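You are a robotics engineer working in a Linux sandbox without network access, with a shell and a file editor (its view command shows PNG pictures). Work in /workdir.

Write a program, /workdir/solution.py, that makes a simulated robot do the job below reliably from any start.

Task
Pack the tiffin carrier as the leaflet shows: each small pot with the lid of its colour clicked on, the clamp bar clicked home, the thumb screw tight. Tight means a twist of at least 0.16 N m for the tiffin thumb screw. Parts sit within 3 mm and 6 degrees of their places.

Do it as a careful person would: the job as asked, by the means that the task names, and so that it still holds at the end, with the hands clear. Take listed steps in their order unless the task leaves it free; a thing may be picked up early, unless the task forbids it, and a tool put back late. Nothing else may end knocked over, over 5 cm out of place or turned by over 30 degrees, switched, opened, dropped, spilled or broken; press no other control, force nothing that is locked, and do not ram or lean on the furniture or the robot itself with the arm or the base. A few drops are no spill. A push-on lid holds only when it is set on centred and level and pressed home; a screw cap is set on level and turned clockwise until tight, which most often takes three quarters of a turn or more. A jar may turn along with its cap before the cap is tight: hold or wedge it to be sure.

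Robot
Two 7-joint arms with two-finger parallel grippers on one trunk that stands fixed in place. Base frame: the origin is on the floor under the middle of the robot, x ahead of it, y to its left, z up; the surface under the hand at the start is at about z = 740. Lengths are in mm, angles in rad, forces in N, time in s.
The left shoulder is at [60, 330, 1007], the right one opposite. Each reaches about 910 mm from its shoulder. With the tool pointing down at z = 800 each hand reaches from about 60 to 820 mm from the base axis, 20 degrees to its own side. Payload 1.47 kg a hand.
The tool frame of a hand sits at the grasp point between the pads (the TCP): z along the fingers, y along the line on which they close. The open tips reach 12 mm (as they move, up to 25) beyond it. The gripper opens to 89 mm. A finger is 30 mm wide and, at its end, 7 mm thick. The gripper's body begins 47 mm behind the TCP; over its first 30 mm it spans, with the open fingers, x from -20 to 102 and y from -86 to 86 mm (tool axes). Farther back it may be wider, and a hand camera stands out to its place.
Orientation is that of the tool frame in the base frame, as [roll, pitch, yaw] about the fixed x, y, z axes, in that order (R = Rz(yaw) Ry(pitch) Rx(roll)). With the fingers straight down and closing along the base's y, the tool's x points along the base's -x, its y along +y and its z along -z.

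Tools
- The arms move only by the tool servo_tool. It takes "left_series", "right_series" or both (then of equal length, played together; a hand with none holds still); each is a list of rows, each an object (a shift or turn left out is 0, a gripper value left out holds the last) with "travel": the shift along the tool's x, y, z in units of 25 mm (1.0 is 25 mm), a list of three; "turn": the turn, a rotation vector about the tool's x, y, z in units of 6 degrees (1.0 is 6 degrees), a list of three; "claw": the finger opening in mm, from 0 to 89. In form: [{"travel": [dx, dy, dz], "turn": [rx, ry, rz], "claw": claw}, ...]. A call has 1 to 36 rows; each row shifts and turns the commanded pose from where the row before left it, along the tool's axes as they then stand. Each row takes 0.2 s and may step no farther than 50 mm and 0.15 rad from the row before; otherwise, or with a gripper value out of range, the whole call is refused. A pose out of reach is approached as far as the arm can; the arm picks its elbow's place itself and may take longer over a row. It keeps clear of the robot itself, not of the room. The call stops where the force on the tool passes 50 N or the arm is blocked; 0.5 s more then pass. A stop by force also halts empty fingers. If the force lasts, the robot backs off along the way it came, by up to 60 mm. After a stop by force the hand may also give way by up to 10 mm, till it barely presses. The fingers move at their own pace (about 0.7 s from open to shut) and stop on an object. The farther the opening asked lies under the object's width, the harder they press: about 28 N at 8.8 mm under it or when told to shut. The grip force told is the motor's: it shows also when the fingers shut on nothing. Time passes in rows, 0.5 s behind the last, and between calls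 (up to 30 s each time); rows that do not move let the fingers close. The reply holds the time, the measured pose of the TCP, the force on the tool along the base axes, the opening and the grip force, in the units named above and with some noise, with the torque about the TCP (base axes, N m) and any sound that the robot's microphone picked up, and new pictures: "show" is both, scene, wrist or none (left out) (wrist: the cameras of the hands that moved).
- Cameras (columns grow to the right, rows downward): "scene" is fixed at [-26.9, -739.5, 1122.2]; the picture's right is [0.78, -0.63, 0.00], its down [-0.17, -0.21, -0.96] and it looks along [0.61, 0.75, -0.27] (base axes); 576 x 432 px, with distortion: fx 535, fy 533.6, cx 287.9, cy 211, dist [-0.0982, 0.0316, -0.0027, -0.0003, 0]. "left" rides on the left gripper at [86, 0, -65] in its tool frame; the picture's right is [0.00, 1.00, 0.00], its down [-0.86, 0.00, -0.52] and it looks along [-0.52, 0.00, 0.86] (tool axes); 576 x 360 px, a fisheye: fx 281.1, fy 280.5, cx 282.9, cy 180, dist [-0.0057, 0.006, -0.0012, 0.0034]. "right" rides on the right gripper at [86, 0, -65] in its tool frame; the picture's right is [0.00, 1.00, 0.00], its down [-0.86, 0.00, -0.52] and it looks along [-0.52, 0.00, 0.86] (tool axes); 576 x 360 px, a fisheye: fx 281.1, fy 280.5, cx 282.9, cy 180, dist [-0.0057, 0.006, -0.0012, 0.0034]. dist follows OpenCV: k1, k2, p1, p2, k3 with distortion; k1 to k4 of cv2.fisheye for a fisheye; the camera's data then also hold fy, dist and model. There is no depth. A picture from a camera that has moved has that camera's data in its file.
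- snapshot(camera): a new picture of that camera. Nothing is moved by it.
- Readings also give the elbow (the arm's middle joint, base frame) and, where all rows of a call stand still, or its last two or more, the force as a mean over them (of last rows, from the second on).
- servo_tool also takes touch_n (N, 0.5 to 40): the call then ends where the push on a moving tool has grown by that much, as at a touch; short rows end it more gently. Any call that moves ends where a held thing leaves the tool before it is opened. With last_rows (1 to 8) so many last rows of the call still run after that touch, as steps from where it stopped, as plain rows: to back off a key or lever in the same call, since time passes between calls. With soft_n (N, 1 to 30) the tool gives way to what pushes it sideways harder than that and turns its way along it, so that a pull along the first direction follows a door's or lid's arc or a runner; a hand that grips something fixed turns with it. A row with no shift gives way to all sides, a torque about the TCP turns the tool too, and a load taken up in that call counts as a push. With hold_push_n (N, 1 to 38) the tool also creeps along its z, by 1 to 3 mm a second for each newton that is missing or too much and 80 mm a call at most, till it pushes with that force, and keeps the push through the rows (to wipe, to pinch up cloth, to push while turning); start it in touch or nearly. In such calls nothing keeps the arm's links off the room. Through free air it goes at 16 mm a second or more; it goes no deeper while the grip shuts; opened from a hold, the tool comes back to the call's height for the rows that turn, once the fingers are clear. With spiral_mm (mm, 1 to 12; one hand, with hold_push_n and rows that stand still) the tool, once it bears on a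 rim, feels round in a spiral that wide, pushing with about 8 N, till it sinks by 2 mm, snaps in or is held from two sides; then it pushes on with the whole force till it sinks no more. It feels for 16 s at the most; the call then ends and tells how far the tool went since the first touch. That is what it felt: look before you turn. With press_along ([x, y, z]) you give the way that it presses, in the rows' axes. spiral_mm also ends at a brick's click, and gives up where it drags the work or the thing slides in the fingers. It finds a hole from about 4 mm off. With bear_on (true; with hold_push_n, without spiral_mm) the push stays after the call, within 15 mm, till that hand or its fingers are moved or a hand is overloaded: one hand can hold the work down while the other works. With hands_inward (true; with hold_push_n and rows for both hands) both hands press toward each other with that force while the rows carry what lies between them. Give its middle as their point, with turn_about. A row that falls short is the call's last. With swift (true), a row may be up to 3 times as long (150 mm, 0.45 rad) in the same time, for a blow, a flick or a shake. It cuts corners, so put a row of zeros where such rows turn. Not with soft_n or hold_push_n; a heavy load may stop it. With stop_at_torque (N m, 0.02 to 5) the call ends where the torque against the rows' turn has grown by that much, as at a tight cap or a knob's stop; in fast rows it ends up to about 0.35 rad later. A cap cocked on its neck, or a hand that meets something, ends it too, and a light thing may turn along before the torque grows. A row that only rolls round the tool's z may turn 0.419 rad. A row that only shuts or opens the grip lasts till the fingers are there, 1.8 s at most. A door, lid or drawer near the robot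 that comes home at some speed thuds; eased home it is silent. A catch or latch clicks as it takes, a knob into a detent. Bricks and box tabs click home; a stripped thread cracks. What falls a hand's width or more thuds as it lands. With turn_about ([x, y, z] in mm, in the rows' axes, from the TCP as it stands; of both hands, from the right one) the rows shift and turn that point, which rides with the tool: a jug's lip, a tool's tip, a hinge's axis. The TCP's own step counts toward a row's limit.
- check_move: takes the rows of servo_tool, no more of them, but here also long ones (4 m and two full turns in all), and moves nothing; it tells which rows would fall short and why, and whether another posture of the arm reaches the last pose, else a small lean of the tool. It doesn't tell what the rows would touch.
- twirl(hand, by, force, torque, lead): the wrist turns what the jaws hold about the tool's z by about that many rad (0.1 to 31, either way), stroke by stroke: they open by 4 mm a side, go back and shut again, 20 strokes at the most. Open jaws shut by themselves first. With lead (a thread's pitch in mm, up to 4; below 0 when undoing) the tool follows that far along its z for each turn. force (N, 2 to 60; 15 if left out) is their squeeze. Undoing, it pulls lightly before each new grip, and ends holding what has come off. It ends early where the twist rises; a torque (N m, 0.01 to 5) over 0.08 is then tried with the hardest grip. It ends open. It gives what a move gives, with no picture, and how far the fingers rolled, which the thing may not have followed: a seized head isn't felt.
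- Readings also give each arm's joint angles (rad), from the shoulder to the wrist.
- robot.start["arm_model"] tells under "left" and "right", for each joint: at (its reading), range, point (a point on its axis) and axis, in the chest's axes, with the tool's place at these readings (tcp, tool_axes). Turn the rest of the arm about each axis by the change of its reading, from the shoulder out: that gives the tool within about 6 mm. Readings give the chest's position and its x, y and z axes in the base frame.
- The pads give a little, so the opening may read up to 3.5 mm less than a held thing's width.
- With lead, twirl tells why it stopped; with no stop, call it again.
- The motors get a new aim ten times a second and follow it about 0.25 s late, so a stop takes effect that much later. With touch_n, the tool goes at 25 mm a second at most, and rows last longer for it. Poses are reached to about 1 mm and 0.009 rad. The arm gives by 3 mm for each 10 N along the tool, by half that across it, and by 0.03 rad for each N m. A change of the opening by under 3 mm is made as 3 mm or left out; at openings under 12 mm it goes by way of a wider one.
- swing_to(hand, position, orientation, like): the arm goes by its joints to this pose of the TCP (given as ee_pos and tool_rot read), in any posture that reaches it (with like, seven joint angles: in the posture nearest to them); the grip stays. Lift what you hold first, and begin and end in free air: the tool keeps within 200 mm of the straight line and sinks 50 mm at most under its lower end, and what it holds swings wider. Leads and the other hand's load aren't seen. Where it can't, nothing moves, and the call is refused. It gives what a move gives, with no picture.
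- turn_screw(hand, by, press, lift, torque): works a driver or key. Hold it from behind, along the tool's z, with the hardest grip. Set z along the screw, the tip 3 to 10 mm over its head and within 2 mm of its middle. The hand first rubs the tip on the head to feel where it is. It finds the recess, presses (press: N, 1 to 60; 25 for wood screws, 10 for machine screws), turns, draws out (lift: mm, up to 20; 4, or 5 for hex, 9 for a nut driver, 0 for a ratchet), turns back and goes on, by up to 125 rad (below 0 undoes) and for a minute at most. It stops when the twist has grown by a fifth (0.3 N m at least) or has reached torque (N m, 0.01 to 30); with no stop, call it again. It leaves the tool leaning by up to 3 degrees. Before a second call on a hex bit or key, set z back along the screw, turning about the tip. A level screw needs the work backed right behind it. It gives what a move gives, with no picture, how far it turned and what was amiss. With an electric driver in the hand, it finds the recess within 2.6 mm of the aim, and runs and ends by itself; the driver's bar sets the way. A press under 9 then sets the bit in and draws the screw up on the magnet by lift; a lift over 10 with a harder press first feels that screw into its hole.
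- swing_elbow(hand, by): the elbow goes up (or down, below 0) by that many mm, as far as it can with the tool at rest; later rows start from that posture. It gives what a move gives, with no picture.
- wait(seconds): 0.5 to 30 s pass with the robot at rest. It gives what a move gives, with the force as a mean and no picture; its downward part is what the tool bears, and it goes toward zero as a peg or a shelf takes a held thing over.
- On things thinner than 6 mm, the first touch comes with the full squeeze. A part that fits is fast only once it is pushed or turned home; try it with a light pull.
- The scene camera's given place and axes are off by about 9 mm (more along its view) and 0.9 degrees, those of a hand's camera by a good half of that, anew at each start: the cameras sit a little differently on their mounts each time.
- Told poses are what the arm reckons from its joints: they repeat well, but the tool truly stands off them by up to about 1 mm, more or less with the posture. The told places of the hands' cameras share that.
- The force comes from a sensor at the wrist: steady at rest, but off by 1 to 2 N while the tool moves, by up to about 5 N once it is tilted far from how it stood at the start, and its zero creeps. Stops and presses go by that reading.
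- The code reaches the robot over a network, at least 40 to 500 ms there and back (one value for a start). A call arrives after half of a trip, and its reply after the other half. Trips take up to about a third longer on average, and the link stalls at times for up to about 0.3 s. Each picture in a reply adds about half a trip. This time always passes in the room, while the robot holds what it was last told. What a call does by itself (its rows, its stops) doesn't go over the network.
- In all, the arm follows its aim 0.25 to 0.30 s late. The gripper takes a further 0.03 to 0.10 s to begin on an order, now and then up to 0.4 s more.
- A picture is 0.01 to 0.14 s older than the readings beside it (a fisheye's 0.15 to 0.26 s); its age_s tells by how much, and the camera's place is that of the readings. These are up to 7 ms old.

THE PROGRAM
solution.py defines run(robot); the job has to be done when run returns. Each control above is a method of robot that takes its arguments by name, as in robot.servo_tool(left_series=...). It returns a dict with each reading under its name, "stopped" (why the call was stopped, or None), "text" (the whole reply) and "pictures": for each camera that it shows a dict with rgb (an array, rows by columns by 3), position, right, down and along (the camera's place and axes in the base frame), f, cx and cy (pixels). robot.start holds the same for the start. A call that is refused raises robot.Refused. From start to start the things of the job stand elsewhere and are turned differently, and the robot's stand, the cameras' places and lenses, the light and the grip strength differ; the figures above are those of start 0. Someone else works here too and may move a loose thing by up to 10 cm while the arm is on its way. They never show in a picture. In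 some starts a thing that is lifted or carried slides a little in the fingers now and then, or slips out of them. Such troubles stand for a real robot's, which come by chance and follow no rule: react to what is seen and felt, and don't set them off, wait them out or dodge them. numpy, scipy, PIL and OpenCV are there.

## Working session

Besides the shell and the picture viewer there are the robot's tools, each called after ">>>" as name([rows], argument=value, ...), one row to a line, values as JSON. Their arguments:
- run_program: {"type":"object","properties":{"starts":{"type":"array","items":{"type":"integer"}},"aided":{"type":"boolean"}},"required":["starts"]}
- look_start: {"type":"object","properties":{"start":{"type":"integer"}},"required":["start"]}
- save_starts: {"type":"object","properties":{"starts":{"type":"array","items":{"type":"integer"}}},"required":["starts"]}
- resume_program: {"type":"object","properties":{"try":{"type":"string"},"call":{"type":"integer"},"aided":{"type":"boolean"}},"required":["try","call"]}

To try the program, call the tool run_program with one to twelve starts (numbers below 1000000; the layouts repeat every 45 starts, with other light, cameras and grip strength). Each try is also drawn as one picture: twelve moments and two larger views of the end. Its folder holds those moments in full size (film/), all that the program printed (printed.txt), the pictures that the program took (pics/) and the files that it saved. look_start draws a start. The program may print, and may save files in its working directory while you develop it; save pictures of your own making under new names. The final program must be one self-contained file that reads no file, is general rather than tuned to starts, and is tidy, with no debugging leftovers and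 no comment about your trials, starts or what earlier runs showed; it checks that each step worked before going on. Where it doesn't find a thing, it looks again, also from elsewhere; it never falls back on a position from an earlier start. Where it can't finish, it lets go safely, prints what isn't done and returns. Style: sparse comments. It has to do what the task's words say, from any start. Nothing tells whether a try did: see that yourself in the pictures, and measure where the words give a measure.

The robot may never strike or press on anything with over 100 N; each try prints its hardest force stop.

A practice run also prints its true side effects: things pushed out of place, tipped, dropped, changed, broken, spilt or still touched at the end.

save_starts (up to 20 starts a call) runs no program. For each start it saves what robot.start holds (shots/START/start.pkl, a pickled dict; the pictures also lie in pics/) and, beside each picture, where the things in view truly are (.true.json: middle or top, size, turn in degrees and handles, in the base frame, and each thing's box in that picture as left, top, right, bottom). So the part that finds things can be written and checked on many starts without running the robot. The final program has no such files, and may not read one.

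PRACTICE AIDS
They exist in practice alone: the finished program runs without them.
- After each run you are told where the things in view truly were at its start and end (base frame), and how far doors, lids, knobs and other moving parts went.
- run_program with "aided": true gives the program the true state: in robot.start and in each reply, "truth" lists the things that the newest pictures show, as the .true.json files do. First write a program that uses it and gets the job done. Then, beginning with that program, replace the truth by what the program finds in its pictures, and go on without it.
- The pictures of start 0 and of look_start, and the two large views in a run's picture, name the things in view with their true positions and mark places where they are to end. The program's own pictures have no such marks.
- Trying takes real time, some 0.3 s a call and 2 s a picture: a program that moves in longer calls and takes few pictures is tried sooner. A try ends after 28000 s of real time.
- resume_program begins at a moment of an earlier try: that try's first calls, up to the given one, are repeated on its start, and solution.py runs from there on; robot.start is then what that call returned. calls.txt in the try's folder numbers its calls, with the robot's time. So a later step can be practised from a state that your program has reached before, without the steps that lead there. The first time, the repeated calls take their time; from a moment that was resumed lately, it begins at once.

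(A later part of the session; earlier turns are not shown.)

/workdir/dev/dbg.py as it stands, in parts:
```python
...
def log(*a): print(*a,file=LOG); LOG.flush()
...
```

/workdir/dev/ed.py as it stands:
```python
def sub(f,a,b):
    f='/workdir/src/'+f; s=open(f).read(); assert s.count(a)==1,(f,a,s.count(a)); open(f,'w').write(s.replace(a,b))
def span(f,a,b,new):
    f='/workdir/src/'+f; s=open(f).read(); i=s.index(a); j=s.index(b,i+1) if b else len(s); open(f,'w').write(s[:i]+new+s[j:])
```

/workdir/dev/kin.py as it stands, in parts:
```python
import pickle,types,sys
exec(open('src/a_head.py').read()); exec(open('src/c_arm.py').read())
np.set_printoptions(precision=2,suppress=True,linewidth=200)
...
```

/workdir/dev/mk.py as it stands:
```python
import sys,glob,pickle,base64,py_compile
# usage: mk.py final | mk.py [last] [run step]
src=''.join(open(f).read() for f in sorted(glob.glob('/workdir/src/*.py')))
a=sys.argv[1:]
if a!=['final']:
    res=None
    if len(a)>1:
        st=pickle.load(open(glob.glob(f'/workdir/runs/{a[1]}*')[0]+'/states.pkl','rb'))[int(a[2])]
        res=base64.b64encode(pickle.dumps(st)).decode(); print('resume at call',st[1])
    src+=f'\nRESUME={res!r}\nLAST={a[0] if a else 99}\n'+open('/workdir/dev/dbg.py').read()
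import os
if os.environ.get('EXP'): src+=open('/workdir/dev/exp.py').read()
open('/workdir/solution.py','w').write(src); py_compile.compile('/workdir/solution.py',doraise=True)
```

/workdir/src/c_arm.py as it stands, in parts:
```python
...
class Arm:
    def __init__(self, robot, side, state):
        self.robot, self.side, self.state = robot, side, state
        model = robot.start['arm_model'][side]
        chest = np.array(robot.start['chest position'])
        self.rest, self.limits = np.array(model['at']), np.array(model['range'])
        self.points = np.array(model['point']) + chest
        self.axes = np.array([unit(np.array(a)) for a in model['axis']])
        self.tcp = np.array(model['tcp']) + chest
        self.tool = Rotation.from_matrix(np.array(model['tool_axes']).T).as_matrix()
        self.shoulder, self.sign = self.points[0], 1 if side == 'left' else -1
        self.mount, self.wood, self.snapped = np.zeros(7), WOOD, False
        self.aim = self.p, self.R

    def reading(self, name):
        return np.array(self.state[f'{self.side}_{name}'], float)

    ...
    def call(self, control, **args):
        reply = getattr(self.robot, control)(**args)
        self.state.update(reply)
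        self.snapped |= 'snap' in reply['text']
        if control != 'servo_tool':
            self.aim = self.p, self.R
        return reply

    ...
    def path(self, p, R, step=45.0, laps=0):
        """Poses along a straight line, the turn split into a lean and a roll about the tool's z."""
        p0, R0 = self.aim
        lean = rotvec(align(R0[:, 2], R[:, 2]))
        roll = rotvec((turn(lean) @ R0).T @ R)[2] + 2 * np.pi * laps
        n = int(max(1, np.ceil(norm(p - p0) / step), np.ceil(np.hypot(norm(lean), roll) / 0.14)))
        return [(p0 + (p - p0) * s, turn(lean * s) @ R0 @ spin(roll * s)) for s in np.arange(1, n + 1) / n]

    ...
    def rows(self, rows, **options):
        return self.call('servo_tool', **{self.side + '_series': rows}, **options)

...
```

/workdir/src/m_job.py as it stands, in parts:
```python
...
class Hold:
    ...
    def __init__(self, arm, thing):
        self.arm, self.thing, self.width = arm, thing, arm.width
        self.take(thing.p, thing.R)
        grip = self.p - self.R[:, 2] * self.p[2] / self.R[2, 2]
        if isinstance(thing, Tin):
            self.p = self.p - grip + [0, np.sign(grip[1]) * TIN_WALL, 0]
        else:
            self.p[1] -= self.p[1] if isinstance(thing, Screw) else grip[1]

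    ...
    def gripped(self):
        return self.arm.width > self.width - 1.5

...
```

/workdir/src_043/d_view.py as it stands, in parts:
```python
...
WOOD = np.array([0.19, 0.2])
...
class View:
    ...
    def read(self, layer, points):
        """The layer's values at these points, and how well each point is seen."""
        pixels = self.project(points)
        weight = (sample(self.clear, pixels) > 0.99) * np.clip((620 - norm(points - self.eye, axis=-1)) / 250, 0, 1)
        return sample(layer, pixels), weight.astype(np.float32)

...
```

```bash
cd /workdir && awk '/c30[6-9] |c31[0-9] |c32[0-3] |c33[0-4] |TROUBLE|!!/ && NR>600' runs/045_start56/log.txt | sed 's/q7.*E[-0-9,]*//' | cut -c1-190 | head -50; echo; sed -n '/^STEP 5/,/^DONE 5/p' runs/045_start62/log.txt | grep "^  c\|grasp" | cut -c1-150 | head -60
```

```text
  c306 r servo n2  p [357.3 127.9 831.7] yaw -30 lean 30 F [ 0.2 -0.1  0.1] T0.01 w 44.1 0.0   
  c307 r servo n1 {'show': 'wrist'} p [357.2 127.6 831.7] yaw -30 lean 30 F [ 0.1 -0.4  0. ] T0.02 w 44.1 0.0   
  c308 r servo n3 {'touch_n': 8} p [358.1 127.8 818. ] yaw -30 lean 30 F [ 0.2 -0.4  0.2] T0.02 w 44.1 0.1   
  c309 r servo n9 {'touch_n': 5} p [358.2 127.8 793.7] yaw -30 lean 30 F [ 0.2 -0.4  0. ] T0.03 w 43.5 0.0   
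  c310 r servo n1  p [358.3 127.8 793.8] yaw -30 lean 30 F [ 0.2 -0.3  0. ] T0.02 w 31.5 9.8   
  c311 r servo n4  p [358.5 128.2 811.7] yaw -30 lean 30 F [ 0.3 -0.4  0.1] T0.01 w 30.4 0.0  stopped in row 3 (right hand): the held thing left the tool; the commanded pose is now the 
  !! TROUBLE 311 stopped in row 3 (right hand): the held thing left the tool; the commanded pose is now the measured 
  !! set_aside
  c312 r servo n8  p [ 358.7  127.5 1031.4] yaw -30 lean 30 F [ 0.2 -0.4  0.1] T0.02 w 30.4 0.1   
  c313 r servo n4  p [ 282.2   73.5 1030.6] yaw -30 lean 30 F [ 0.3  0.  -0.2] T0.00 w 30.4 0.0   
  c314 r servo n4  p [281.9  73.4 863.4] yaw -30 lean 30 F [ 0.3 -0.5 -0.3] T0.02 w 30.4 0.0   
  c315 r servo n20 {'touch_n': 4.5} p [282.3  73.1 803.1] yaw -30 lean 30 F [ 0.2 -0.5  0.1] T0.03 w 30.4 0.0   
  c316 r servo n24 {'touch_n': 3} p [281.1  73.8 786.6] yaw -30 lean 30 F [ 0.1 -0.2  0. ] T0.00 w 30.4 0.1   
  c317 r servo n1  p [281.2  73.9 786.7] yaw -30 lean 30 F [ 0.2 -0.4  0.3] T0.02 w 43.1 0.0   
  c318 r servo n5  p [281.   74.5 831.3] yaw -30 lean 30 F [ 0.  -0.3  0.1] T0.02 w 43.1 0.0   
  c319 r servo n15  p [ 280.4   74.4 1008.9] yaw -30 lean 30 F [ 0.2 -0.3  0.1] T0.00 w 43.1 0.0   
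  c320 r servo n11  p [ 278.5   75.6 1009.3] yaw -110 lean 0 F [ 0.1 -0.1 -0.2] T0.00 w 43.1 0.0   
  c321 r servo n1 {'show': 'wrist'} p [ 278.4   75.8 1009.3] yaw -110 lean 0 F [ 0.2 -0.2 -0.1] T-0.01 w 43.1 0.0   
  c322 r servo n10  p [ 357.2  126.2 1009.8] yaw -30 lean 0 F [ 0.2 -0.1  0. ] T-0.01 w 43.1 0.0   
  c323 r servo n1 {'show': 'wrist'} p [ 356.9  126.1 1009.8] yaw -30 lean 0 F [ 0.2 -0.1  0. ] T-0.01 w 43.1 0.1   
  c330 r servo n1  p [358.6 127.1 793.7] yaw -30 lean 30 F [ 0.2 -0.2  0. ] T0.00 w 43.1 0.0   
  c331 r servo n1  p [358.  127.2 793.5] yaw -30 lean 30 F [-0.1 -0.2  0. ] T0.03 w 43.1 0.1   
  c332 r servo n1  p [358.2 125.9 793.6] yaw -30 lean 30 F [ 0.4 -0.3  0.2] T0.01 w 43.1 0.1   
  c333 r servo n1  p [358.3 125.9 793.7] yaw -30 lean 30 F [ 0.6 -0.4  0.5] T0.01 w 31.5 2.5   
  c334 r servo n4  p [357.8 125.4 819.3] yaw -30 lean 30 F [ 0.3 -0.4 -0.2] T0.01 w 31.5 2.7   
  !! set_aside

  c144 l servo n3  p [ 411.4   91.6 1074.3] yaw -180 lean 0 F [-0.1  0.2  0. ] T-0.01 w 70.1 0.0 q7 0.5 E41,305,1302  
  c145 l swing n0 {'position': [310, 390, 1090], 'orientation': [3.141592653589793, 0, 0], 'like': [-0.2, -0.5, 0.0, 2.15, 0.0, 1.5, 0.0]} p [ 310.8  
     grasp pickle pot [ 252.5 -309.1  791.1] yaw -180 lean 0 True 34.0 room 22.9
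  c146 r servo n3  p [ 252.6 -309.8 1009.1] yaw 180 lean 0 F [-0.2  0.2  0.1] T-0.01 w 46.3 0.1 q7 -0.1 E-169,-293,1192  
  c147 r servo n1 {'show': 'wrist'} p [ 252.9 -310.  1009.4] yaw 180 lean 0 F [-0.2  0.3 -0.1] T0.00 w 46.3 0.1 q7 -0.1 E-169,-292,1193  
     grasp pickle pot [ 253.3 -309.3  791.1] yaw -180 lean 0 True 34.0 room 22.9
  c148 r servo n3  p [ 252.8 -309.5  886. ] yaw 180 lean 0 F [-0.5  0.3 -0.1] T-0.02 w 46.3 0.1 q7 -0.1 E-168,-301,1195  
  c149 r servo n1 {'show': 'wrist'} p [ 253.1 -309.1  886.2] yaw 180 lean 0 F [-0.2  0.2  0.1] T0.00 w 46.3 0.0 q7 -0.1 E-169,-301,1195  
     grasp pickle pot [ 253.4 -309.2  791.1] yaw -180 lean 0 True 34.0 room 22.9
  c150 r servo n2  p [ 253.6 -309.7  829.6] yaw 180 lean 0 F [0.  0.1 0.1] T-0.01 w 46.3 0.0 q7 -0.0 E-140,-307,1227  
  c151 r servo n1 {'show': 'wrist'} p [ 253.1 -309.5  829.6] yaw 180 lean 0 F [0.1 0.1 0.3] T0.00 w 46.3 0.1 q7 -0.0 E-141,-308,1225  
     grasp pickle pot [ 253.4 -309.3  791.1] yaw -180 lean 0 True 34.0 room 22.9
  c152 r servo n3 {'touch_n': 8} p [ 253.7 -309.5  814.1] yaw -180 lean 0 F [ 0.3  0.5 -0.2] T-0.01 w 46.3 0.0 q7 -0.1 E-126,-290,1235  
  c153 r servo n8 {'touch_n': 5} p [ 254.  -309.4  812.6] yaw -180 lean 0 F [0.1 0.2 0. ] T-0.01 w 46.3 0.1 q7 -0.2 E-125,-282,1235  ["right hand out 
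  c154 r servo n1  p [ 254.  -309.5  812.6] yaw -180 lean 0 F [0.  0.2 0. ] T0.00 w 46.3 0.1 q7 -0.2 E-125,-282,1235  ["right hand out of reach, appro
  c155 r servo n1  p [ 254.  -309.4  812.7] yaw -180 lean 0 F [0.  0.1 0. ] T0.00 w 46.3 0.1 q7 -0.2 E-125,-282,1235  ["right hand out of reach, appro
  c156 r servo n1  p [ 254.  -309.5  812.6] yaw -180 lean 0 F [0.  0.2 0. ] T0.00 w 46.3 0.0 q7 -0.2 E-125,-282,1235  ["right hand out of reach, appro
     grasp pickle pot [ 252.6 -306.3  791.1] yaw -150 lean 0 True 34.0 room 22.9
  c157 r servo n7  p [ 253.9 -309.5 1010.1] yaw -180 lean 0 F [ 0.   0.2 -0.1] T0.00 w 46.3 0.2 q7 -0.2 E-163,-260,1190  
  c158 r servo n4  p [ 252.8 -305.3 1010.1] yaw -150 lean 0 F [ 0.1 -0.2 -0.2] T0.00 w 46.3 0.1 q7 -0.6 E-168,-303,1195  
  c159 r servo n1 {'show': 'wrist'} p [ 252.8 -305.3 1010.2] yaw -150 lean 0 F [-0.1  0.   0. ] T0.00 w 46.3 0.1 q7 -0.5 E-168,-303,1195  
     grasp pickle pot [ 252.5 -306.3  791.1] yaw -150 lean 0 True 34.0 room 22.9
  c160 r servo n3  p [ 252.  -306.5  886.6] yaw -150 lean 0 F [0.1 0.5 0.1] T0.00 w 46.3 0.0 q7 -0.6 E-169,-308,1196  
  c161 r servo n1 {'show': 'wrist'} p [ 252.  -306.4  886.6] yaw -150 lean 0 F [0.3 0.3 0.2] T0.00 w 46.3 0.1 q7 -0.6 E-170,-308,1195  
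     grasp pickle pot [ 252.8 -306.6  791.1] yaw -150 lean 0 True 34.0 room 22.9
  c162 r servo n2  p [ 253.1 -306.4  829.2] yaw -150 lean 0 F [0.2 0.6 0.1] T0.00 w 46.3 0.0 q7 -0.5 E-139,-314,1227  
  c163 r servo n1 {'show': 'wrist'} p [ 252.4 -306.4  829.1] yaw -150 lean 0 F [0.1 0.2 0.3] T0.00 w 46.3 0.0 q7 -0.5 E-141,-313,1225  
     grasp pickle pot [ 253.  -306.6  791.1] yaw -150 lean 0 True 34.0 room 22.9
  c164 r servo n3 {'touch_n': 8} p [ 253.  -306.6  814.9] yaw -150 lean 0 F [0.  0.2 0.2] T0.00 w 46.3 0.1 q7 -0.7 E-129,-285,1233  
  c165 r servo n8 {'touch_n': 5} p [ 252.9 -306.9  813.7] yaw -150 lean 0 F [-0.1  0.2  0.1] T0.00 w 46.3 0.0 q7 -0.7 E-128,-281,1231  ["right hand ou
  c166 r servo n1  p [ 252.9 -306.8  813.7] yaw -150 lean 0 F [-0.1  0.2  0.1] T0.00 w 46.3 0.1 q7 -0.7 E-128,-281,1231  ["right hand out of reach, ap
  c167 r servo n1  p [ 252.9 -306.8  813.7] yaw -150 lean 0 F [0.  0.2 0.2] T0.00 w 46.3 0.1 q7 -0.7 E-128,-281,1231  ["right hand out of reach, appro
  c168 r servo n1  p [ 252.9 -306.8  813.7] yaw -150 lean 0 F [0.  0.2 0.1] T0.00 w 46.3 0.1 q7 -0.7 E-128,-281,1231  ["right hand out of reach, appro
     grasp pickle pot [ 250.8 -304.4  791.1] yaw -120 lean 0 True 34.0 room 22.9
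  c169 r servo n7  p [ 252.1 -307.5 1009.7] yaw -150 lean 0 F [0.  0.2 0.1] T-0.01 w 46.3 0.0 q7 -0.7 E-166,-258,1186  
  c170 r servo n4  p [ 250.7 -305.2 1009.1] yaw -120 lean 0 F [-0.1  0.2  0.1] T-0.01 w 46.3 0.1 q7 -1.1 E-170,-303,1191  
  c171 r servo n1 {'show': 'wrist'} p [ 250.5 -305.2 1009.2] yaw -120 lean 0 F [0.1 0.2 0.1] T-0.01 w 46.3 0.0 q7 -1.1 E-172,-302,1192  
     grasp pickle pot [ 250.3 -304.2  791.1] yaw -120 lean 0 True 34.0 room 22.9
  c172 r servo n3  p [ 249.3 -304.4  886.8] yaw -120 lean 0 F [-0.2  0.4  0.4] T0.00 w 46.3 0.0 q7 -1.1 E-173,-309,1190  
  c173 r servo n1 {'show': 'wrist'} p [ 249.6 -304.5  886.1] yaw -120 lean 0 F [0.2 0.2 0.2] T-0.01 w 46.3 0.2 q7 -1.1 E-173,-309,1190  
     grasp pickle pot [ 250.8 -304.3  791.1] yaw -120 lean 0 True 34.0 room 22.9
  c174 r servo n2  p [ 250.6 -304.5  829. ] yaw -120 lean 0 F [-0.1  0.   0. ] T-0.01 w 46.3 0.1 q7 -1.1 E-142,-316,1224  
  c175 r servo n1 {'show': 'wrist'} p [ 250.6 -304.8  828.9] yaw -120 lean 0 F [ 0.   0.1 -0.1] T0.00 w 46.3 0.0 q7 -1.1 E-142,-315,1224  
     grasp pickle pot [ 251.1 -304.4  791.1] yaw -120 lean 0 True 34.0 room 22.9
  c176 r servo n3 {'touch_n': 8} p [ 250.9 -304.2  814.7] yaw -120 lean 0 F [0.  0.2 0.2] T0.00 w 46.3 0.1 q7 -0.6 E-112,-432,1227  
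  c177 r servo n8 {'touch_n': 5} p [ 250.9 -304.5  791.2] yaw -120 lean 0 F [0.2 0.2 0. ] T0.00 w 46.3 0.1 q7 -0.4 E-79,-469,1230  
  c178 r servo n1  p [ 250.8 -304.5  791.4] yaw -120 lean 0 F [-0.1  0.2  0.1] T0.00 w 33.6 18.0 q7 -0.4 E-79,-468,1230  
  c179 r servo n4  p [ 250.6 -304.1  815.8] yaw -120 lean 0 F [ 0.2  0.4 -0.1] T-0.01 w 33.6 18.7 q7 -0.5 E-104,-482,1201  
  c180 r servo n8  p [ 249.8 -304.3 1028.8] yaw -120 lean 0 F [ 0.2  0.1 -0.2] T0.00 w 33.6 18.1 q7 -0.5 E-102,-517,1171  
  c181 r servo n15  p [ 425.6   89.5 1026.2] yaw -179 lean 0 F [ 0.   0.1 -0.4] T0.00 w 33.6 17.4 q7 0.8 E144,-231,1275  
  c182 r servo n1 {'show': 'wrist'} p [ 425.6   89.1 1026.5] yaw -179 lean 0 F [-0.2  0.  -0.1] T-0.01 w 33.6 18.2 q7 0.8 E144,-232,1275  
  c183 r servo n19 {'touch_n': 3.5} p [424.   88.7 969.9] yaw -179 lean 0 F [0.2 0.5 0. ] T0.00 w 33.6 18.7 q7 0.8 E145,-229,1274  
  c184 r servo n22 {'touch_n': 3.0} p [424.   89.1 925.2] yaw -179 lean 0 F [ 0.1  0.3 -0.3] T0.00 w 33.6 17.6 q7 0.8 E152,-222,1269  
  c185 r servo n14 {'touch_n': 2.0} p [423.3  89.5 922.1] yaw -179 lean 0 F [0.1 0.1 0.3] T-0.01 w 33.6 17.9 q7 0.8 E152,-222,1269 stopped in row 8 (r
  c186 r servo n1  p [423.3  89.5 922. ] yaw -179 lean 0 F [0.  0.  0.1] T0.00 w 38.4 0.1 q7 0.8 E152,-222,1269  
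  c187 r servo n7  p [424.3  89.4 995.2] yaw -179 lean 0 F [ 0.   0.2 -0.3] T-0.01 w 38.9 0.0 q7 0.8 E145,-232,1275  
  c188 r servo n1  p [410.7  89.6 994.4] yaw -180 lean 0 F [0.2 0.2 0.1] T0.00 w 69.6 0.0 q7 0.9 E139,-237,1278  
  c189 r servo n1 {'show': 'wrist'} p [410.7  89.7 994.5] yaw -180 lean 0 F [0.2 0.2 0.1] T0.00 w 69.6 0.1 q7 0.9 E139,-237,1278  
```

```bash
cd /workdir && for f in runs/0[234]*/log.txt; do grep -H "left the tool" $f | grep -v TROUBLE | sed 's/yaw.*w \([0-9.]*\) .*stopped/w \1 stopped/' | cut -c6-130; done | awk '!s[$0]++' | tail -40; grep -l thud runs/*/log.txt | tail
```

```text
029_start4/log.txt:  c177 r servo n7  p [349.2 141.5 977.6] w 28.7 stopped in row 6 (right hand): the held thing left the too
029_start4/log.txt:  c527 l servo n3  p [549.7 128.2 972.5] w 30.0 stopped in row 2 (left hand): the held thing left the tool
029_start8/log.txt:  c325 r servo n7  p [558.9 -22.7 822.2] w 0.0 stopped in row 1 (right hand): the held thing left the tool
031_start4/log.txt:  c338 r servo n7  p [ 585.9 -255.1  910.9] w 0.0 stopped in row 4 (right hand): the held thing left the t
032_start15/log.txt:  c109 l servo n4  p [296.4 366.1 831.3] w 0.0 stopped in row 4 (left hand): the held thing left the tool
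032_start15/log.txt:  c110 l servo n15  p [295.8 366.1 840.3] w 0.0 stopped in row 1 (left hand): the held thing left the too
032_start4/log.txt:  c58 l servo n7  p [ 597.4  297.4 1013.6] w 0.0 stopped in row 7 (left hand): the held thing left the too
034_start11/log.txt:  c350 r servo n25 {'touch_n': 3} p [311.1 182.9 801. ] w 30.4 stopped in row 6 (right hand): the held th
034_start12/log.txt:  c299 r servo n1  p [448.5   4.5 922.6] w 31.6 stopped in row 1 (right hand): the held thing left the to
034_start13/log.txt:  c301 r servo n1  p [448.   72.  920.8] w 31.2 stopped in row 1 (right hand): the held thing left the to
034_start9/log.txt:  c136 l servo n4  p [337.6 241.7 831.2] w 0.0 stopped in row 4 (left hand): the held thing left the tool;
036_start17/log.txt:  c332 r servo n11  p [ 388.2  -57.2 1009.8] w 30.8 stopped in row 5 (right hand): the held thing left th
036_start18/log.txt:  c277 r servo n15  p [ 357.6 -269.9 1008.4] w 29.9 stopped in row 5 (right hand): the held thing left th
039_start49/log.txt:  c60 l servo n7  p [597.8 298.  835.4] w 0.0 stopped in row 1 (left hand): the held thing left the tool;
039_start60/log.txt:  c83 l servo n7  p [559.4 374.6 948.8] w 0.0 stopped in row 5 (left hand): the held thing left the tool;
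039_start61/log.txt:  c309 r servo n4  p [239.1  16.8 794.7] w 31.4 stopped in row 1 (right hand): the held thing left the to
043_start48/log.txt:  c107 l servo n4  p [264.6 439.1 831.1] w 0.0 stopped in row 4 (left hand): the held thing left the tool
043_start55/log.txt:  c340 r servo n7  p [497.3  73.9 928.3] w 31.3 stopped in row 2 (right hand): the held thing left the to
045_start56/log.txt:  c311 r servo n4  p [358.5 128.2 811.7] w 30.4 stopped in row 3 (right hand): the held thing left the to
runs/029_start4/log.txt
runs/032_start4/log.txt
runs/036_start17/log.txt
runs/036_start18/log.txt
runs/039_start59/log.txt
```

```bash
cd /workdir && cat > /tmp/e3.py <<'EOF'
import sys; sys.path.insert(0,'/workdir/dev')
from ed import *
sub('c_arm.py',"self.mount, self.wood, self.snapped = np.zeros(7), WOOD, False","self.mount, self.wood, self.snapped, self.emptied = np.zeros(7), WOOD, False, False")
sub('c_arm.py',"""        self.snapped |= 'snap' in reply['text']
""","""        self.snapped |= 'snap' in reply['text']
        self.emptied |= 'left the tool' in (reply['stopped'] or '')
""")
sub('m_job.py',"""        self.arm, self.thing, self.width = arm, thing, arm.width
""","""        self.arm, self.thing, self.width, arm.emptied = arm, thing, arm.width, False
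""")
sub('m_job.py',"return self.arm.width > self.width - 1.5","return not self.arm.emptied and self.arm.width > self.width - 1.5")
EOF
python3 /tmp/e3.py; awk 'length>120{print FILENAME": "FNR}' src/*.py; grep -n "stopped" src/*.py | cut -c1-170
```

```text
src/c_arm.py:35:        self.emptied |= 'left the tool' in (reply['stopped'] or '')
src/c_arm.py:101:            if reply['stopped'] or norm(self.p - p) > 10:
src/c_arm.py:123:        stopped = self.go(p, R, **options)['stopped']
src/c_arm.py:124:        if stopped:
src/c_arm.py:125:            raise Trouble(stopped)
src/c_arm.py:157:        stopped = self.go(p, R, step=step, touch_n=force)['stopped']
src/c_arm.py:158:        if stopped and 'as was asked' not in stopped:
src/c_arm.py:159:            raise Trouble(stopped)
src/c_arm.py:160:        return bool(stopped)
src/m_job.py:203:                if arm.go(arm.within(grasp.p + UP * height), grasp.R, claw=grasp.opening, **guard)['stopped']:
src/m_job.py:580:            stopped = arm.call('twirl', hand=arm.side, by=18, force=10, torque=0.06, lead=1.25)['stopped']
src/m_job.py:582:            if stopped:
src/m_job.py:584:        tight = 'twist' in (stopped or '') and arm.twist(0.22)
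```

```bash
cd /workdir && for x in 034_start12:c299 039_start61:c309 043_start55:c340 036_start17:c332 036_start18:c277; do r=${x%:*}; c=${x#*:}; echo "== $x"; grep "^  c\|!!\|compartment\|NOT TH\|take .*laddoo\|^    hold" runs/$r/log.txt | grep -B3 -A7 "^  $c " | sed 's/q7.*E[-0-9,]*//; s/stopped in row/STOP/' | cut -c1-170; done
```

```text
== 034_start12:c299
  c296 r servo n8 {'touch_n': 5} p [448.5   4.2 921.4] yaw -90 lean 0 F [ 0.2 -0.1 -0.1] T0.01 w 36.0 0.0   
  c297 r servo n1  p [448.4   4.3 921.4] yaw -90 lean 0 F [ 0.2 -0.2 -0.4] T0.00 w 36.0 0.0   
  c298 r servo n1  p [448.4   4.3 921.5] yaw -90 lean 0 F [ 0.  -0.3 -0.2] T0.01 w 36.0 0.1   
  c299 r servo n1  p [448.5   4.5 922.6] yaw -90 lean 0 F [ 0.  -0.2 -0.2] T0.01 w 31.6 1.8  STOP 1 (right hand): the held thing left the tool; the commanded pose is now 
  c300 r servo n7  p [448.8   4.6 948.5] yaw -90 lean 0 F [ 0.  -0.5 -0.9] T0.00 w 31.6 1.4   
  c301 r servo n3  p [ 448.2    5.1 1011.9] yaw -90 lean 0 F [-0.2 -0.6 -1. ] T0.00 w 31.6 2.1   
  c302 r servo n1  p [ 449.2    3.7 1011.6] yaw -90 lean 0 F [ 0.  -0.4 -0.8] T0.00 w 31.6 2.3   
  c303 r servo n1 {'show': 'wrist'} p [ 449.1    3.8 1011.6] yaw -90 lean 0 F [-0.1 -0.5 -0.8] T0.00 w 31.6 1.5   
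    hold first laddoo [-1.2  0.1 39.3] ax [ 0.2 -0.2] [449.1   2.7 972.3] err [ 0.1 -0.3  0.3] dyaw 0.0 tilt 0/0
  c304 r servo n13 {'touch_n': 3.5} p [448.9   4.2 972.1] yaw -90 lean 0 F [-0.1 -0.5 -0.5] T0.01 w 31.6 1.4   
  c305 r servo n21 {'touch_n': 3.0} p [449.1   3.9 930.4] yaw -90 lean 0 F [-0.1 -0.7 -0.5] T0.00 w 31.6 2.4   
== 039_start61:c309
  c306 r servo n3 {'touch_n': 8} p [239.   16.6 813.6] yaw -120 lean 0 F [-0.4 -0.5 -0.1] T-0.01 w 44.0 0.0   
  c307 r servo n9 {'touch_n': 5} p [239.   16.9 788.9] yaw -120 lean 0 F [-0.5 -0.5 -0.2] T-0.01 w 44.0 0.0   
  c308 r servo n1  p [239.1  16.8 789.1] yaw -120 lean 0 F [-0.5 -0.6  0.2] T0.00 w 30.3 25.7   
  c309 r servo n4  p [239.1  16.8 794.7] yaw -120 lean 0 F [-0.5 -0.3 -0.5] T-0.02 w 31.4 2.8  STOP 1 (right hand): the held thing left the tool; the commanded pose is no
  !! TROUBLE 309 STOP 1 (right hand): the held thing left the tool; the commanded pose is now the measured 
  !! set_aside
  c310 r servo n8  p [ 239.    16.1 1009.1] yaw -120 lean 0 F [-0.4 -0.4 -0.5] T-0.03 w 31.4 2.5   
  c311 r servo n12  p [ 280.3   45.7 1008.8] yaw 150 lean 0 F [-0.5 -0.4 -0.9] T-0.01 w 31.4 2.3   
  c312 r servo n4  p [280.1  46.1 859.4] yaw 150 lean 0 F [-0.5 -0.5 -0.5] T-0.01 w 31.4 2.4   
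  c313 r servo n21 {'touch_n': 4.5} p [280.   45.9 798.4] yaw 150 lean 0 F [-0.6 -0.3 -0.5] T-0.01 w 31.4 1.8   
  c314 r servo n24 {'touch_n': 3} p [280.3  45.6 789.4] yaw 150 lean 0 F [-0.5 -0.5  0.1] T-0.01 w 31.4 2.6  STOP 14 (right hand): the force on the tool changed by as muc
== 043_start55:c340
  c337 r servo n13 {'touch_n': 8} p [497.5  73.1 946.6] yaw -89 lean 0 F [ 0.3 -0.7  0.1] T0.00 w 36.0 0.1   
  c338 r servo n9 {'touch_n': 5} p [498.   73.3 922.3] yaw -89 lean 0 F [-0.1 -0.4 -0.3] T0.00 w 36.0 0.1   
  c339 r servo n1  p [498.   73.4 922.5] yaw -89 lean 0 F [-0.2 -0.1 -0.3] T0.00 w 30.4 19.8   
  c340 r servo n7  p [497.3  73.9 928.3] yaw -89 lean 0 F [-0.1 -0.6 -0.4] T0.00 w 31.3 2.2  STOP 2 (right hand): the held thing left the tool; the commanded pose is now 
  !! TROUBLE 340 STOP 2 (right hand): the held thing left the tool; the commanded pose is now the measured 
  !! set_aside
  c341 r servo n3  p [ 497.7   73.9 1010.9] yaw -89 lean 0 F [ 0.2 -0.5 -1.1] T0.01 w 31.3 2.8   
  c342 r servo n5  p [ 361.4  136.  1010.8] yaw -120 lean 0 F [-0.2 -0.4 -0.2] T-0.01 w 31.3 2.5   
  c343 r servo n4  p [361.5 136.2 861.2] yaw -120 lean 0 F [-0.1 -0.6 -0.4] T0.00 w 31.3 2.4   
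  c344 r servo n21 {'touch_n': 4.5} p [361.8 136.3 799.4] yaw -120 lean 0 F [-0.2 -0.4 -0.3] T0.00 w 31.3 2.2   
  c345 r servo n22 {'touch_n': 3} p [361.8 136.  791.9] yaw -120 lean 0 F [ 0.1 -0.5 -0.2] T0.00 w 31.3 2.3  STOP 16 (right hand): the force on the tool changed by as muc
== 036_start17:c332
  c329 r servo n1  p [ 347.3 -179.3  789.3] yaw -160 lean 0 F [-0.3 -0.5 -0.6] T0.00 w 32.4 3.6   
  c330 r servo n4  p [ 347.4 -179.2  814.4] yaw -160 lean 0 F [-0.6 -0.4 -1. ] T0.00 w 32.4 3.7   
  c331 r servo n7  p [ 346.9 -179.5 1009.3] yaw -160 lean 0 F [-0.1 -0.2 -1.4] T0.00 w 32.4 3.7   
  c332 r servo n11  p [ 388.2  -57.2 1009.8] yaw -132 lean 0 F [-0.4 -0.1 -0.8] T0.00 w 30.8 0.1  STOP 5 (right hand): the held thing left the tool; the commanded pose is
  !! TROUBLE 332 STOP 5 (right hand): the held thing left the tool; the commanded pose is now the measured 
  c333 r servo n4  p [ 388.2  -57.  1009.9] yaw -160 lean 0 F [-0.2  0.1 -0.7] T0.00 w 44.8 0.1   
  c334 r servo n1 {'show': 'wrist'} p [ 388.1  -57.2 1010. ] yaw -160 lean 0 F [ 0.   0.1 -0.9] T0.00 w 44.8 0.1   
    NOT THERE second laddoo [388.3 -57.2 752. ] err [17.3 49.9 -0. ] dyaw 0.0 tilt 0/0
    take second laddoo [ 369.8 -107.3  752. ] err [-1.2 -0.3  0. ] dyaw 0.0 tilt 0/0 sc 1.00 n 70
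  c335 r servo n2  p [ 369.8 -107.6 1009.3] yaw -150 lean 0 F [-0.9 -0.4 -0.5] T0.00 w 44.8 0.1   
  c336 r servo n1 {'show': 'wrist'} p [ 370.  -107.2 1009.6] yaw -150 lean 0 F [-0.6  0.1 -1. ] T0.00 w 44.8 0.0   
== 036_start18:c277
  c274 r servo n1  p [ 296.6 -386.2  789. ] yaw 170 lean 0 F [ 0.  -0.4  0.6] T-0.01 w 32.0 4.6   
  c275 r servo n4  p [ 296.5 -387.1  814.3] yaw 170 lean 0 F [ 0.  -0.2  0. ] T-0.01 w 32.5 4.7   
  c276 r servo n7  p [ 296.3 -387.1 1008.7] yaw 170 lean 0 F [-0.2 -0.2 -0.1] T-0.01 w 32.0 3.9   
  c277 r servo n15  p [ 357.6 -269.9 1008.4] yaw -161 lean 0 F [ 0.  -0.2  0.5] T0.00 w 29.9 0.2  STOP 5 (right hand): the held thing left the tool; the commanded pose is
  !! TROUBLE 277 STOP 5 (right hand): the held thing left the tool; the commanded pose is now the measured 
  c278 r servo n1  p [ 357.5 -269.9 1009.7] yaw -160 lean 0 F [-0.1 -0.1  0.3] T0.00 w 44.0 0.1   
  c279 r servo n1 {'show': 'wrist'} p [ 357.7 -269.9 1009.8] yaw -160 lean 0 F [-0.1 -0.1  0.2] T0.00 w 44.0 0.0   
    NOT THERE first laddoo [ 357.7 -270.2  752. ] err [26.6 51.9 -0. ] dyaw 0.0 tilt 0/0
    take first laddoo [ 329.9 -322.4  752. ] err [-1.1 -0.4  0. ] dyaw 0.0 tilt 0/0 sc 1.00 n 70
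  c280 r servo n2  p [ 330.  -322.3 1010. ] yaw -170 lean 0 F [-0.1 -0.1  0.3] T-0.01 w 44.0 0.1   
  c281 r servo n1 {'show': 'wrist'} p [ 330.2 -322.2 1010.1] yaw -170 lean 0 F [0.  0.  0.3] T-0.01 w 44.0 0.1   
```

```bash
cd /workdir && cat > dev/lg.py <<'EOF'
import re,glob,sys
for run in sorted(r for a in sys.argv[1:] for r in glob.glob('runs/'+a+'*')):
    try: L=open(run+'/log.txt').read().split('\n')
    except FileNotFoundError: continue
    step=0; rows=[]
    for l in L:
        if l.startswith('STEP'): step='laddoo' in l
        m=re.match(r'  c(\d+) (\w) .* w (\S+) (\S+) q7',l)
        if m and step: rows.append((int(m[1]),float(m[3]),float(m[4]),m[2]))
    out=[]
    for k in range(1,len(rows)-1):
        if rows[k-1][1]>35 and 29<rows[k][1]<34:
            j=k+1
            while j<len(rows) and 29<rows[j][1]<34: j+=1
            f=[r[2] for r in rows[k+1:j]] or [0]
            out.append('%s%.0f>%.1f/%.0fN>%.1f/%.1f-%.1f'%(rows[k][3],rows[k-1][1],rows[k][1],rows[k][2],rows[k+1][1],min(f),max(f)))
    if out: print(run[5:],*out)
EOF
python3 dev/lg.py 02 03 04 | cut -c1-200; ls dev; grep -rn -i "dent\|squash" dev/*.py notes* 2>/dev/null | head
```

```text
026_start0 r44>32.7/6N>32.7/5.1-5.9 r44>32.0/4N>32.0/4.0-4.9 r44>32.3/4N>32.3/3.3-4.1
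026_start1 r44>32.1/4N>32.1/3.7-25.8 r44>32.4/5N>32.4/4.3-5.3
029_start3 r44>32.7/5N>32.7/5.2-15.9 r45>32.1/5N>32.1/4.6-5.9
029_start4 r44>32.3/6N>32.3/3.9-5.3 r36>32.0/3N>32.0/2.0-3.2 r45>32.0/4N>32.0/3.1-3.7 r44>32.7/4N>32.7/3.6-4.5 r44>32.3/5N>32.3/3.7-5.4 l45>32.3/5N>32.3/4.2-5.1 l44>32.3/5N>32.3/0.0-15.3
029_start6 r44>32.3/7N>32.0/5.2-10.2 r44>30.4/0N>30.4/0.0-0.1
029_start7 r44>32.0/5N>32.0/4.1-5.0 r45>32.3/5N>32.3/4.8-5.7
029_start8 r44>31.9/4N>31.9/3.9-4.3 r44>32.5/7N>32.5/6.8-7.3
031_start2 r44>32.4/5N>32.4/4.7-5.3 r44>31.9/5N>31.9/5.6-6.7
031_start3 r44>32.7/5N>32.7/4.5-4.9 r44>32.4/4N>32.4/3.9-4.5 r36>32.1/4N>32.1/2.6-3.1 l45>32.7/4N>32.7/3.7-4.5
031_start4 r44>32.7/3N>32.7/3.5-4.3 r45>32.3/4N>32.3/4.3-4.9
031_start6 r44>32.3/4N>32.3/3.6-4.7 r44>32.3/5N>32.3/4.8-5.5
032_start10 r44>32.1/6N>32.1/5.6-6.4 r44>32.1/6N>32.1/5.2-5.9 r36>31.6/3N>31.6/2.4-3.4
032_start14 r44>32.4/5N>32.4/4.1-5.3 r44>32.4/4N>32.4/2.9-3.6 r36>31.9/5N>31.9/4.7-5.8 l44>32.4/6N>32.4/6.2-6.5
032_start15 r44>32.8/6N>32.8/5.3-6.5 r44>33.2/4N>33.2/4.5-7.0
032_start4 r44>32.7/5N>32.7/4.5-5.7 r44>32.7/3N>32.7/2.8-4.2
034_start11 l44>32.8/4N>32.8/3.1-3.7 l36>32.0/4N>32.0/3.2-4.3 r44>32.0/4N>32.0/0.0-3.9 l44>32.0/3N>32.0/2.5-3.7
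034_start12 r45>32.4/4N>32.4/3.0-3.8 r36>31.6/2N>31.6/1.4-2.4 r44>32.8/5N>32.8/4.2-5.3
034_start13 r44>32.5/5N>32.5/5.0-5.7 r45>32.5/3N>32.5/3.4-4.0 r36>31.2/0N>31.2/0.8-1.5
034_start5 r44>32.0/3N>32.0/3.5-4.2 r45>32.8/5N>32.8/4.5-5.2
034_start9 r44>32.4/4N>32.4/4.2-5.0 r45>32.0/10N>32.4/5.2-6.5
036_start16 r44>32.0/5N>32.0/3.6-4.6 r44>32.6/5N>32.6/4.4-4.9
036_start17 r44>32.4/4N>32.4/3.8-4.9 r45>32.4/4N>32.4/0.1-3.7 r45>32.8/5N>32.8/3.5-5.2
036_start18 r44>32.0/5N>32.5/0.2-4.7 r44>32.0/4N>32.0/3.4-3.9 r36>31.3/3N>31.3/2.4-3.3 r44>32.5/5N>32.5/4.8-5.4
036_start19 r44>31.9/4N>31.9/4.1-4.9 r36>30.4/24N>31.9/3.0-4.1 r44>32.3/5N>32.3/4.8-5.8
036_start58 r44>32.3/3N>32.0/2.9-4.8 r45>32.7/4N>32.7/4.4-4.8
039_start49 r44>32.8/6N>32.8/5.1-5.9 r44>32.4/3N>32.4/3.6-4.2
039_start59 r44>32.4/5N>32.4/4.5-5.2 r44>32.4/3N>32.4/2.9-3.9
039_start60 r44>32.8/3N>32.8/3.1-3.6 r44>32.8/5N>32.8/4.1-4.9
039_start61 r44>32.9/5N>32.6/4.3-5.4 r44>30.3/26N>31.4/1.8-2.8 r45>32.6/4N>32.6/4.3-5.2
039_start64 r44>32.0/4N>32.0/4.0-5.0 r44>32.0/6N>32.0/5.2-5.8 r36>32.0/4N>32.0/3.7-4.5 l44>32.8/4N>32.8/4.1-5.0
043_start45 r44>32.4/5N>32.4/4.5-5.6 r44>32.4/5N>32.4/4.8-5.7 r44>31.6/6N>31.6/4.9-5.4
043_start46 r44>32.9/6N>32.9/4.8-5.7 r44>31.9/4N>31.9/3.0-3.7
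043_start48 r44>32.8/3N>32.8/3.0-4.1 r44>32.4/4N>32.4/2.5-3.8
043_start51 r44>32.4/5N>32.4/4.5-5.5 r44>32.4/6N>32.4/4.7-5.9
043_start52 r44>32.1/4N>32.1/4.2-4.9 r45>32.3/4N>32.3/3.3-3.7 r36>31.6/6N>31.6/3.7-5.6
043_start53 r44>31.9/4N>31.9/3.2-3.9 r44>32.7/5N>32.7/4.5-5.3
043_start55 r44>32.9/5N>32.9/4.9-5.5 r44>31.9/3N>31.9/2.3-3.6 r36>30.4/20N>31.3/2.2-2.8 l44>31.9/3N>31.9/2.2-3.2
045_start47 r44>32.4/5N>32.4/5.1-5.6 r44>32.4/6N>32.4/5.9-6.6
045_start50 r44>32.9/5N>32.9/5.0-5.5 r44>32.6/7N>32.6/6.7-7.4
045_start51 r44>32.4/6N>32.4/5.3-6.4 r44>32.4/5N>32.4/4.8-5.5
045_start54 r44>32.8/5N>32.3/4.4-5.3 r44>32.8/6N>32.8/5.0-5.8
045_start56 r44>32.5/5N>32.5/4.4-5.1 r44>31.5/10N>30.4/0.0-0.1 r43>31.5/2N>31.5/2.6-3.4 r43>32.9/5N>32.9/4.4-4.9
045_start57 r44>32.0/4N>32.0/3.9-4.8 r45>32.8/4N>32.8/4.0-4.3
045_start62 r44>32.4/5N>32.4/4.4-5.6 r44>32.9/4N>32.9/3.1-3.7
045_start63 r44>32.0/5N>32.0/4.7-5.6 r44>32.8/4N>32.8/3.5-4.2
a.png
b.png
base.py
bias.py
c.png
cal_0.pkl
cal_10.pkl
cal_12.pkl
cal_13.pkl
cal_14.pkl
cal_15.pkl
cal_18.pkl
cal_19.pkl
cal_2.pkl
cal_3.pkl
cal_4.pkl
cal_6.pkl
cal_7.pkl
cal_8.pkl
col1.py
d.png
dbg.py
det1.py
det2.py
det3.py
det4.py
det5.py
det6.py
ed.py
elb.py
ev.sh
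exp.py
exp_old.py
fy.py
geo1.py
geo2.py
geo3.py
geo4.py
geo5.py
kin.py
leaf.py
leaf2.py
lg.py
lg.sh
mk.py
mk.sh
mount1.pkl
mv.py
off.py
pick.py
plot.py
reach.py
sheet.py
sheet0.png
sheet1.png
show.py
sum.py
t1.py
t10.py
t11.py
t12.py
t13.py
t2.py
t3.py
t4.py
t5.py
t6.py
t7.py
t8.py
t9.py
tab.py
tab2.py
tab3.py
tr.py
u1.py
u2.py
u3.py
u4.py
u5.py
v1.py
w1.py
w2.py
y1.py
```

```bash
cd /workdir && cat > /tmp/e4.py <<'EOF'
import sys; sys.path.insert(0,'/workdir/dev')
from ed import *
sub('c_arm.py',"""'left the tool' in (reply['stopped'] or '')
""","""'left the tool' in (reply['stopped'] or '') and self.reading('grasp_force') < 0.5
""")
EOF
python3 /tmp/e4.py; awk 'length>120{print FILENAME": "FNR}' src/*.py; rm -rf src_046; cp -r src src_046; python3 dev/mk.py final; python3 -m pyflakes solution.py 2>&1 | head; wc -l solution.py; grep -n "open(\|truth\|pickle\.\|print(" solution.py; grep -n "#" solution.py | cut -c1-150
```

```text
python3.13: No module named pyflakes
1768 solution.py
1757:                print('Trouble:', trouble)
1768:        print('Not done:', '; '.join(step.words for step in undone))
80:# In the frame's axes: the board's middle and half size. In the board's: the screw's holder and the bar's rests.
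85:# ---------------------------------------------------------------- arms
279:# ---------------------------------------------------------------- pictures
284:# Tints are log(R/G), log(G/B), balanced on the board's wood. Colours: least and most hue, least saturation.
401:# ---------------------------------------------------------------- outlines
402:# A shape gives its visible curves (points, tangents, kind of edge) for an eye in the thing's own frame.
582:# ---------------------------------------------------------------- maps of where a thing may lie
654:# ---------------------------------------------------------------- things
893:# ---------------------------------------------------------------- the scene
1134:# ---------------------------------------------------------------- the job
1195:        # One picture tells little about a shift along the line of sight.
1241:    # finding things
1289:    # taking and setting down
1527:    # the leaflet's steps
```

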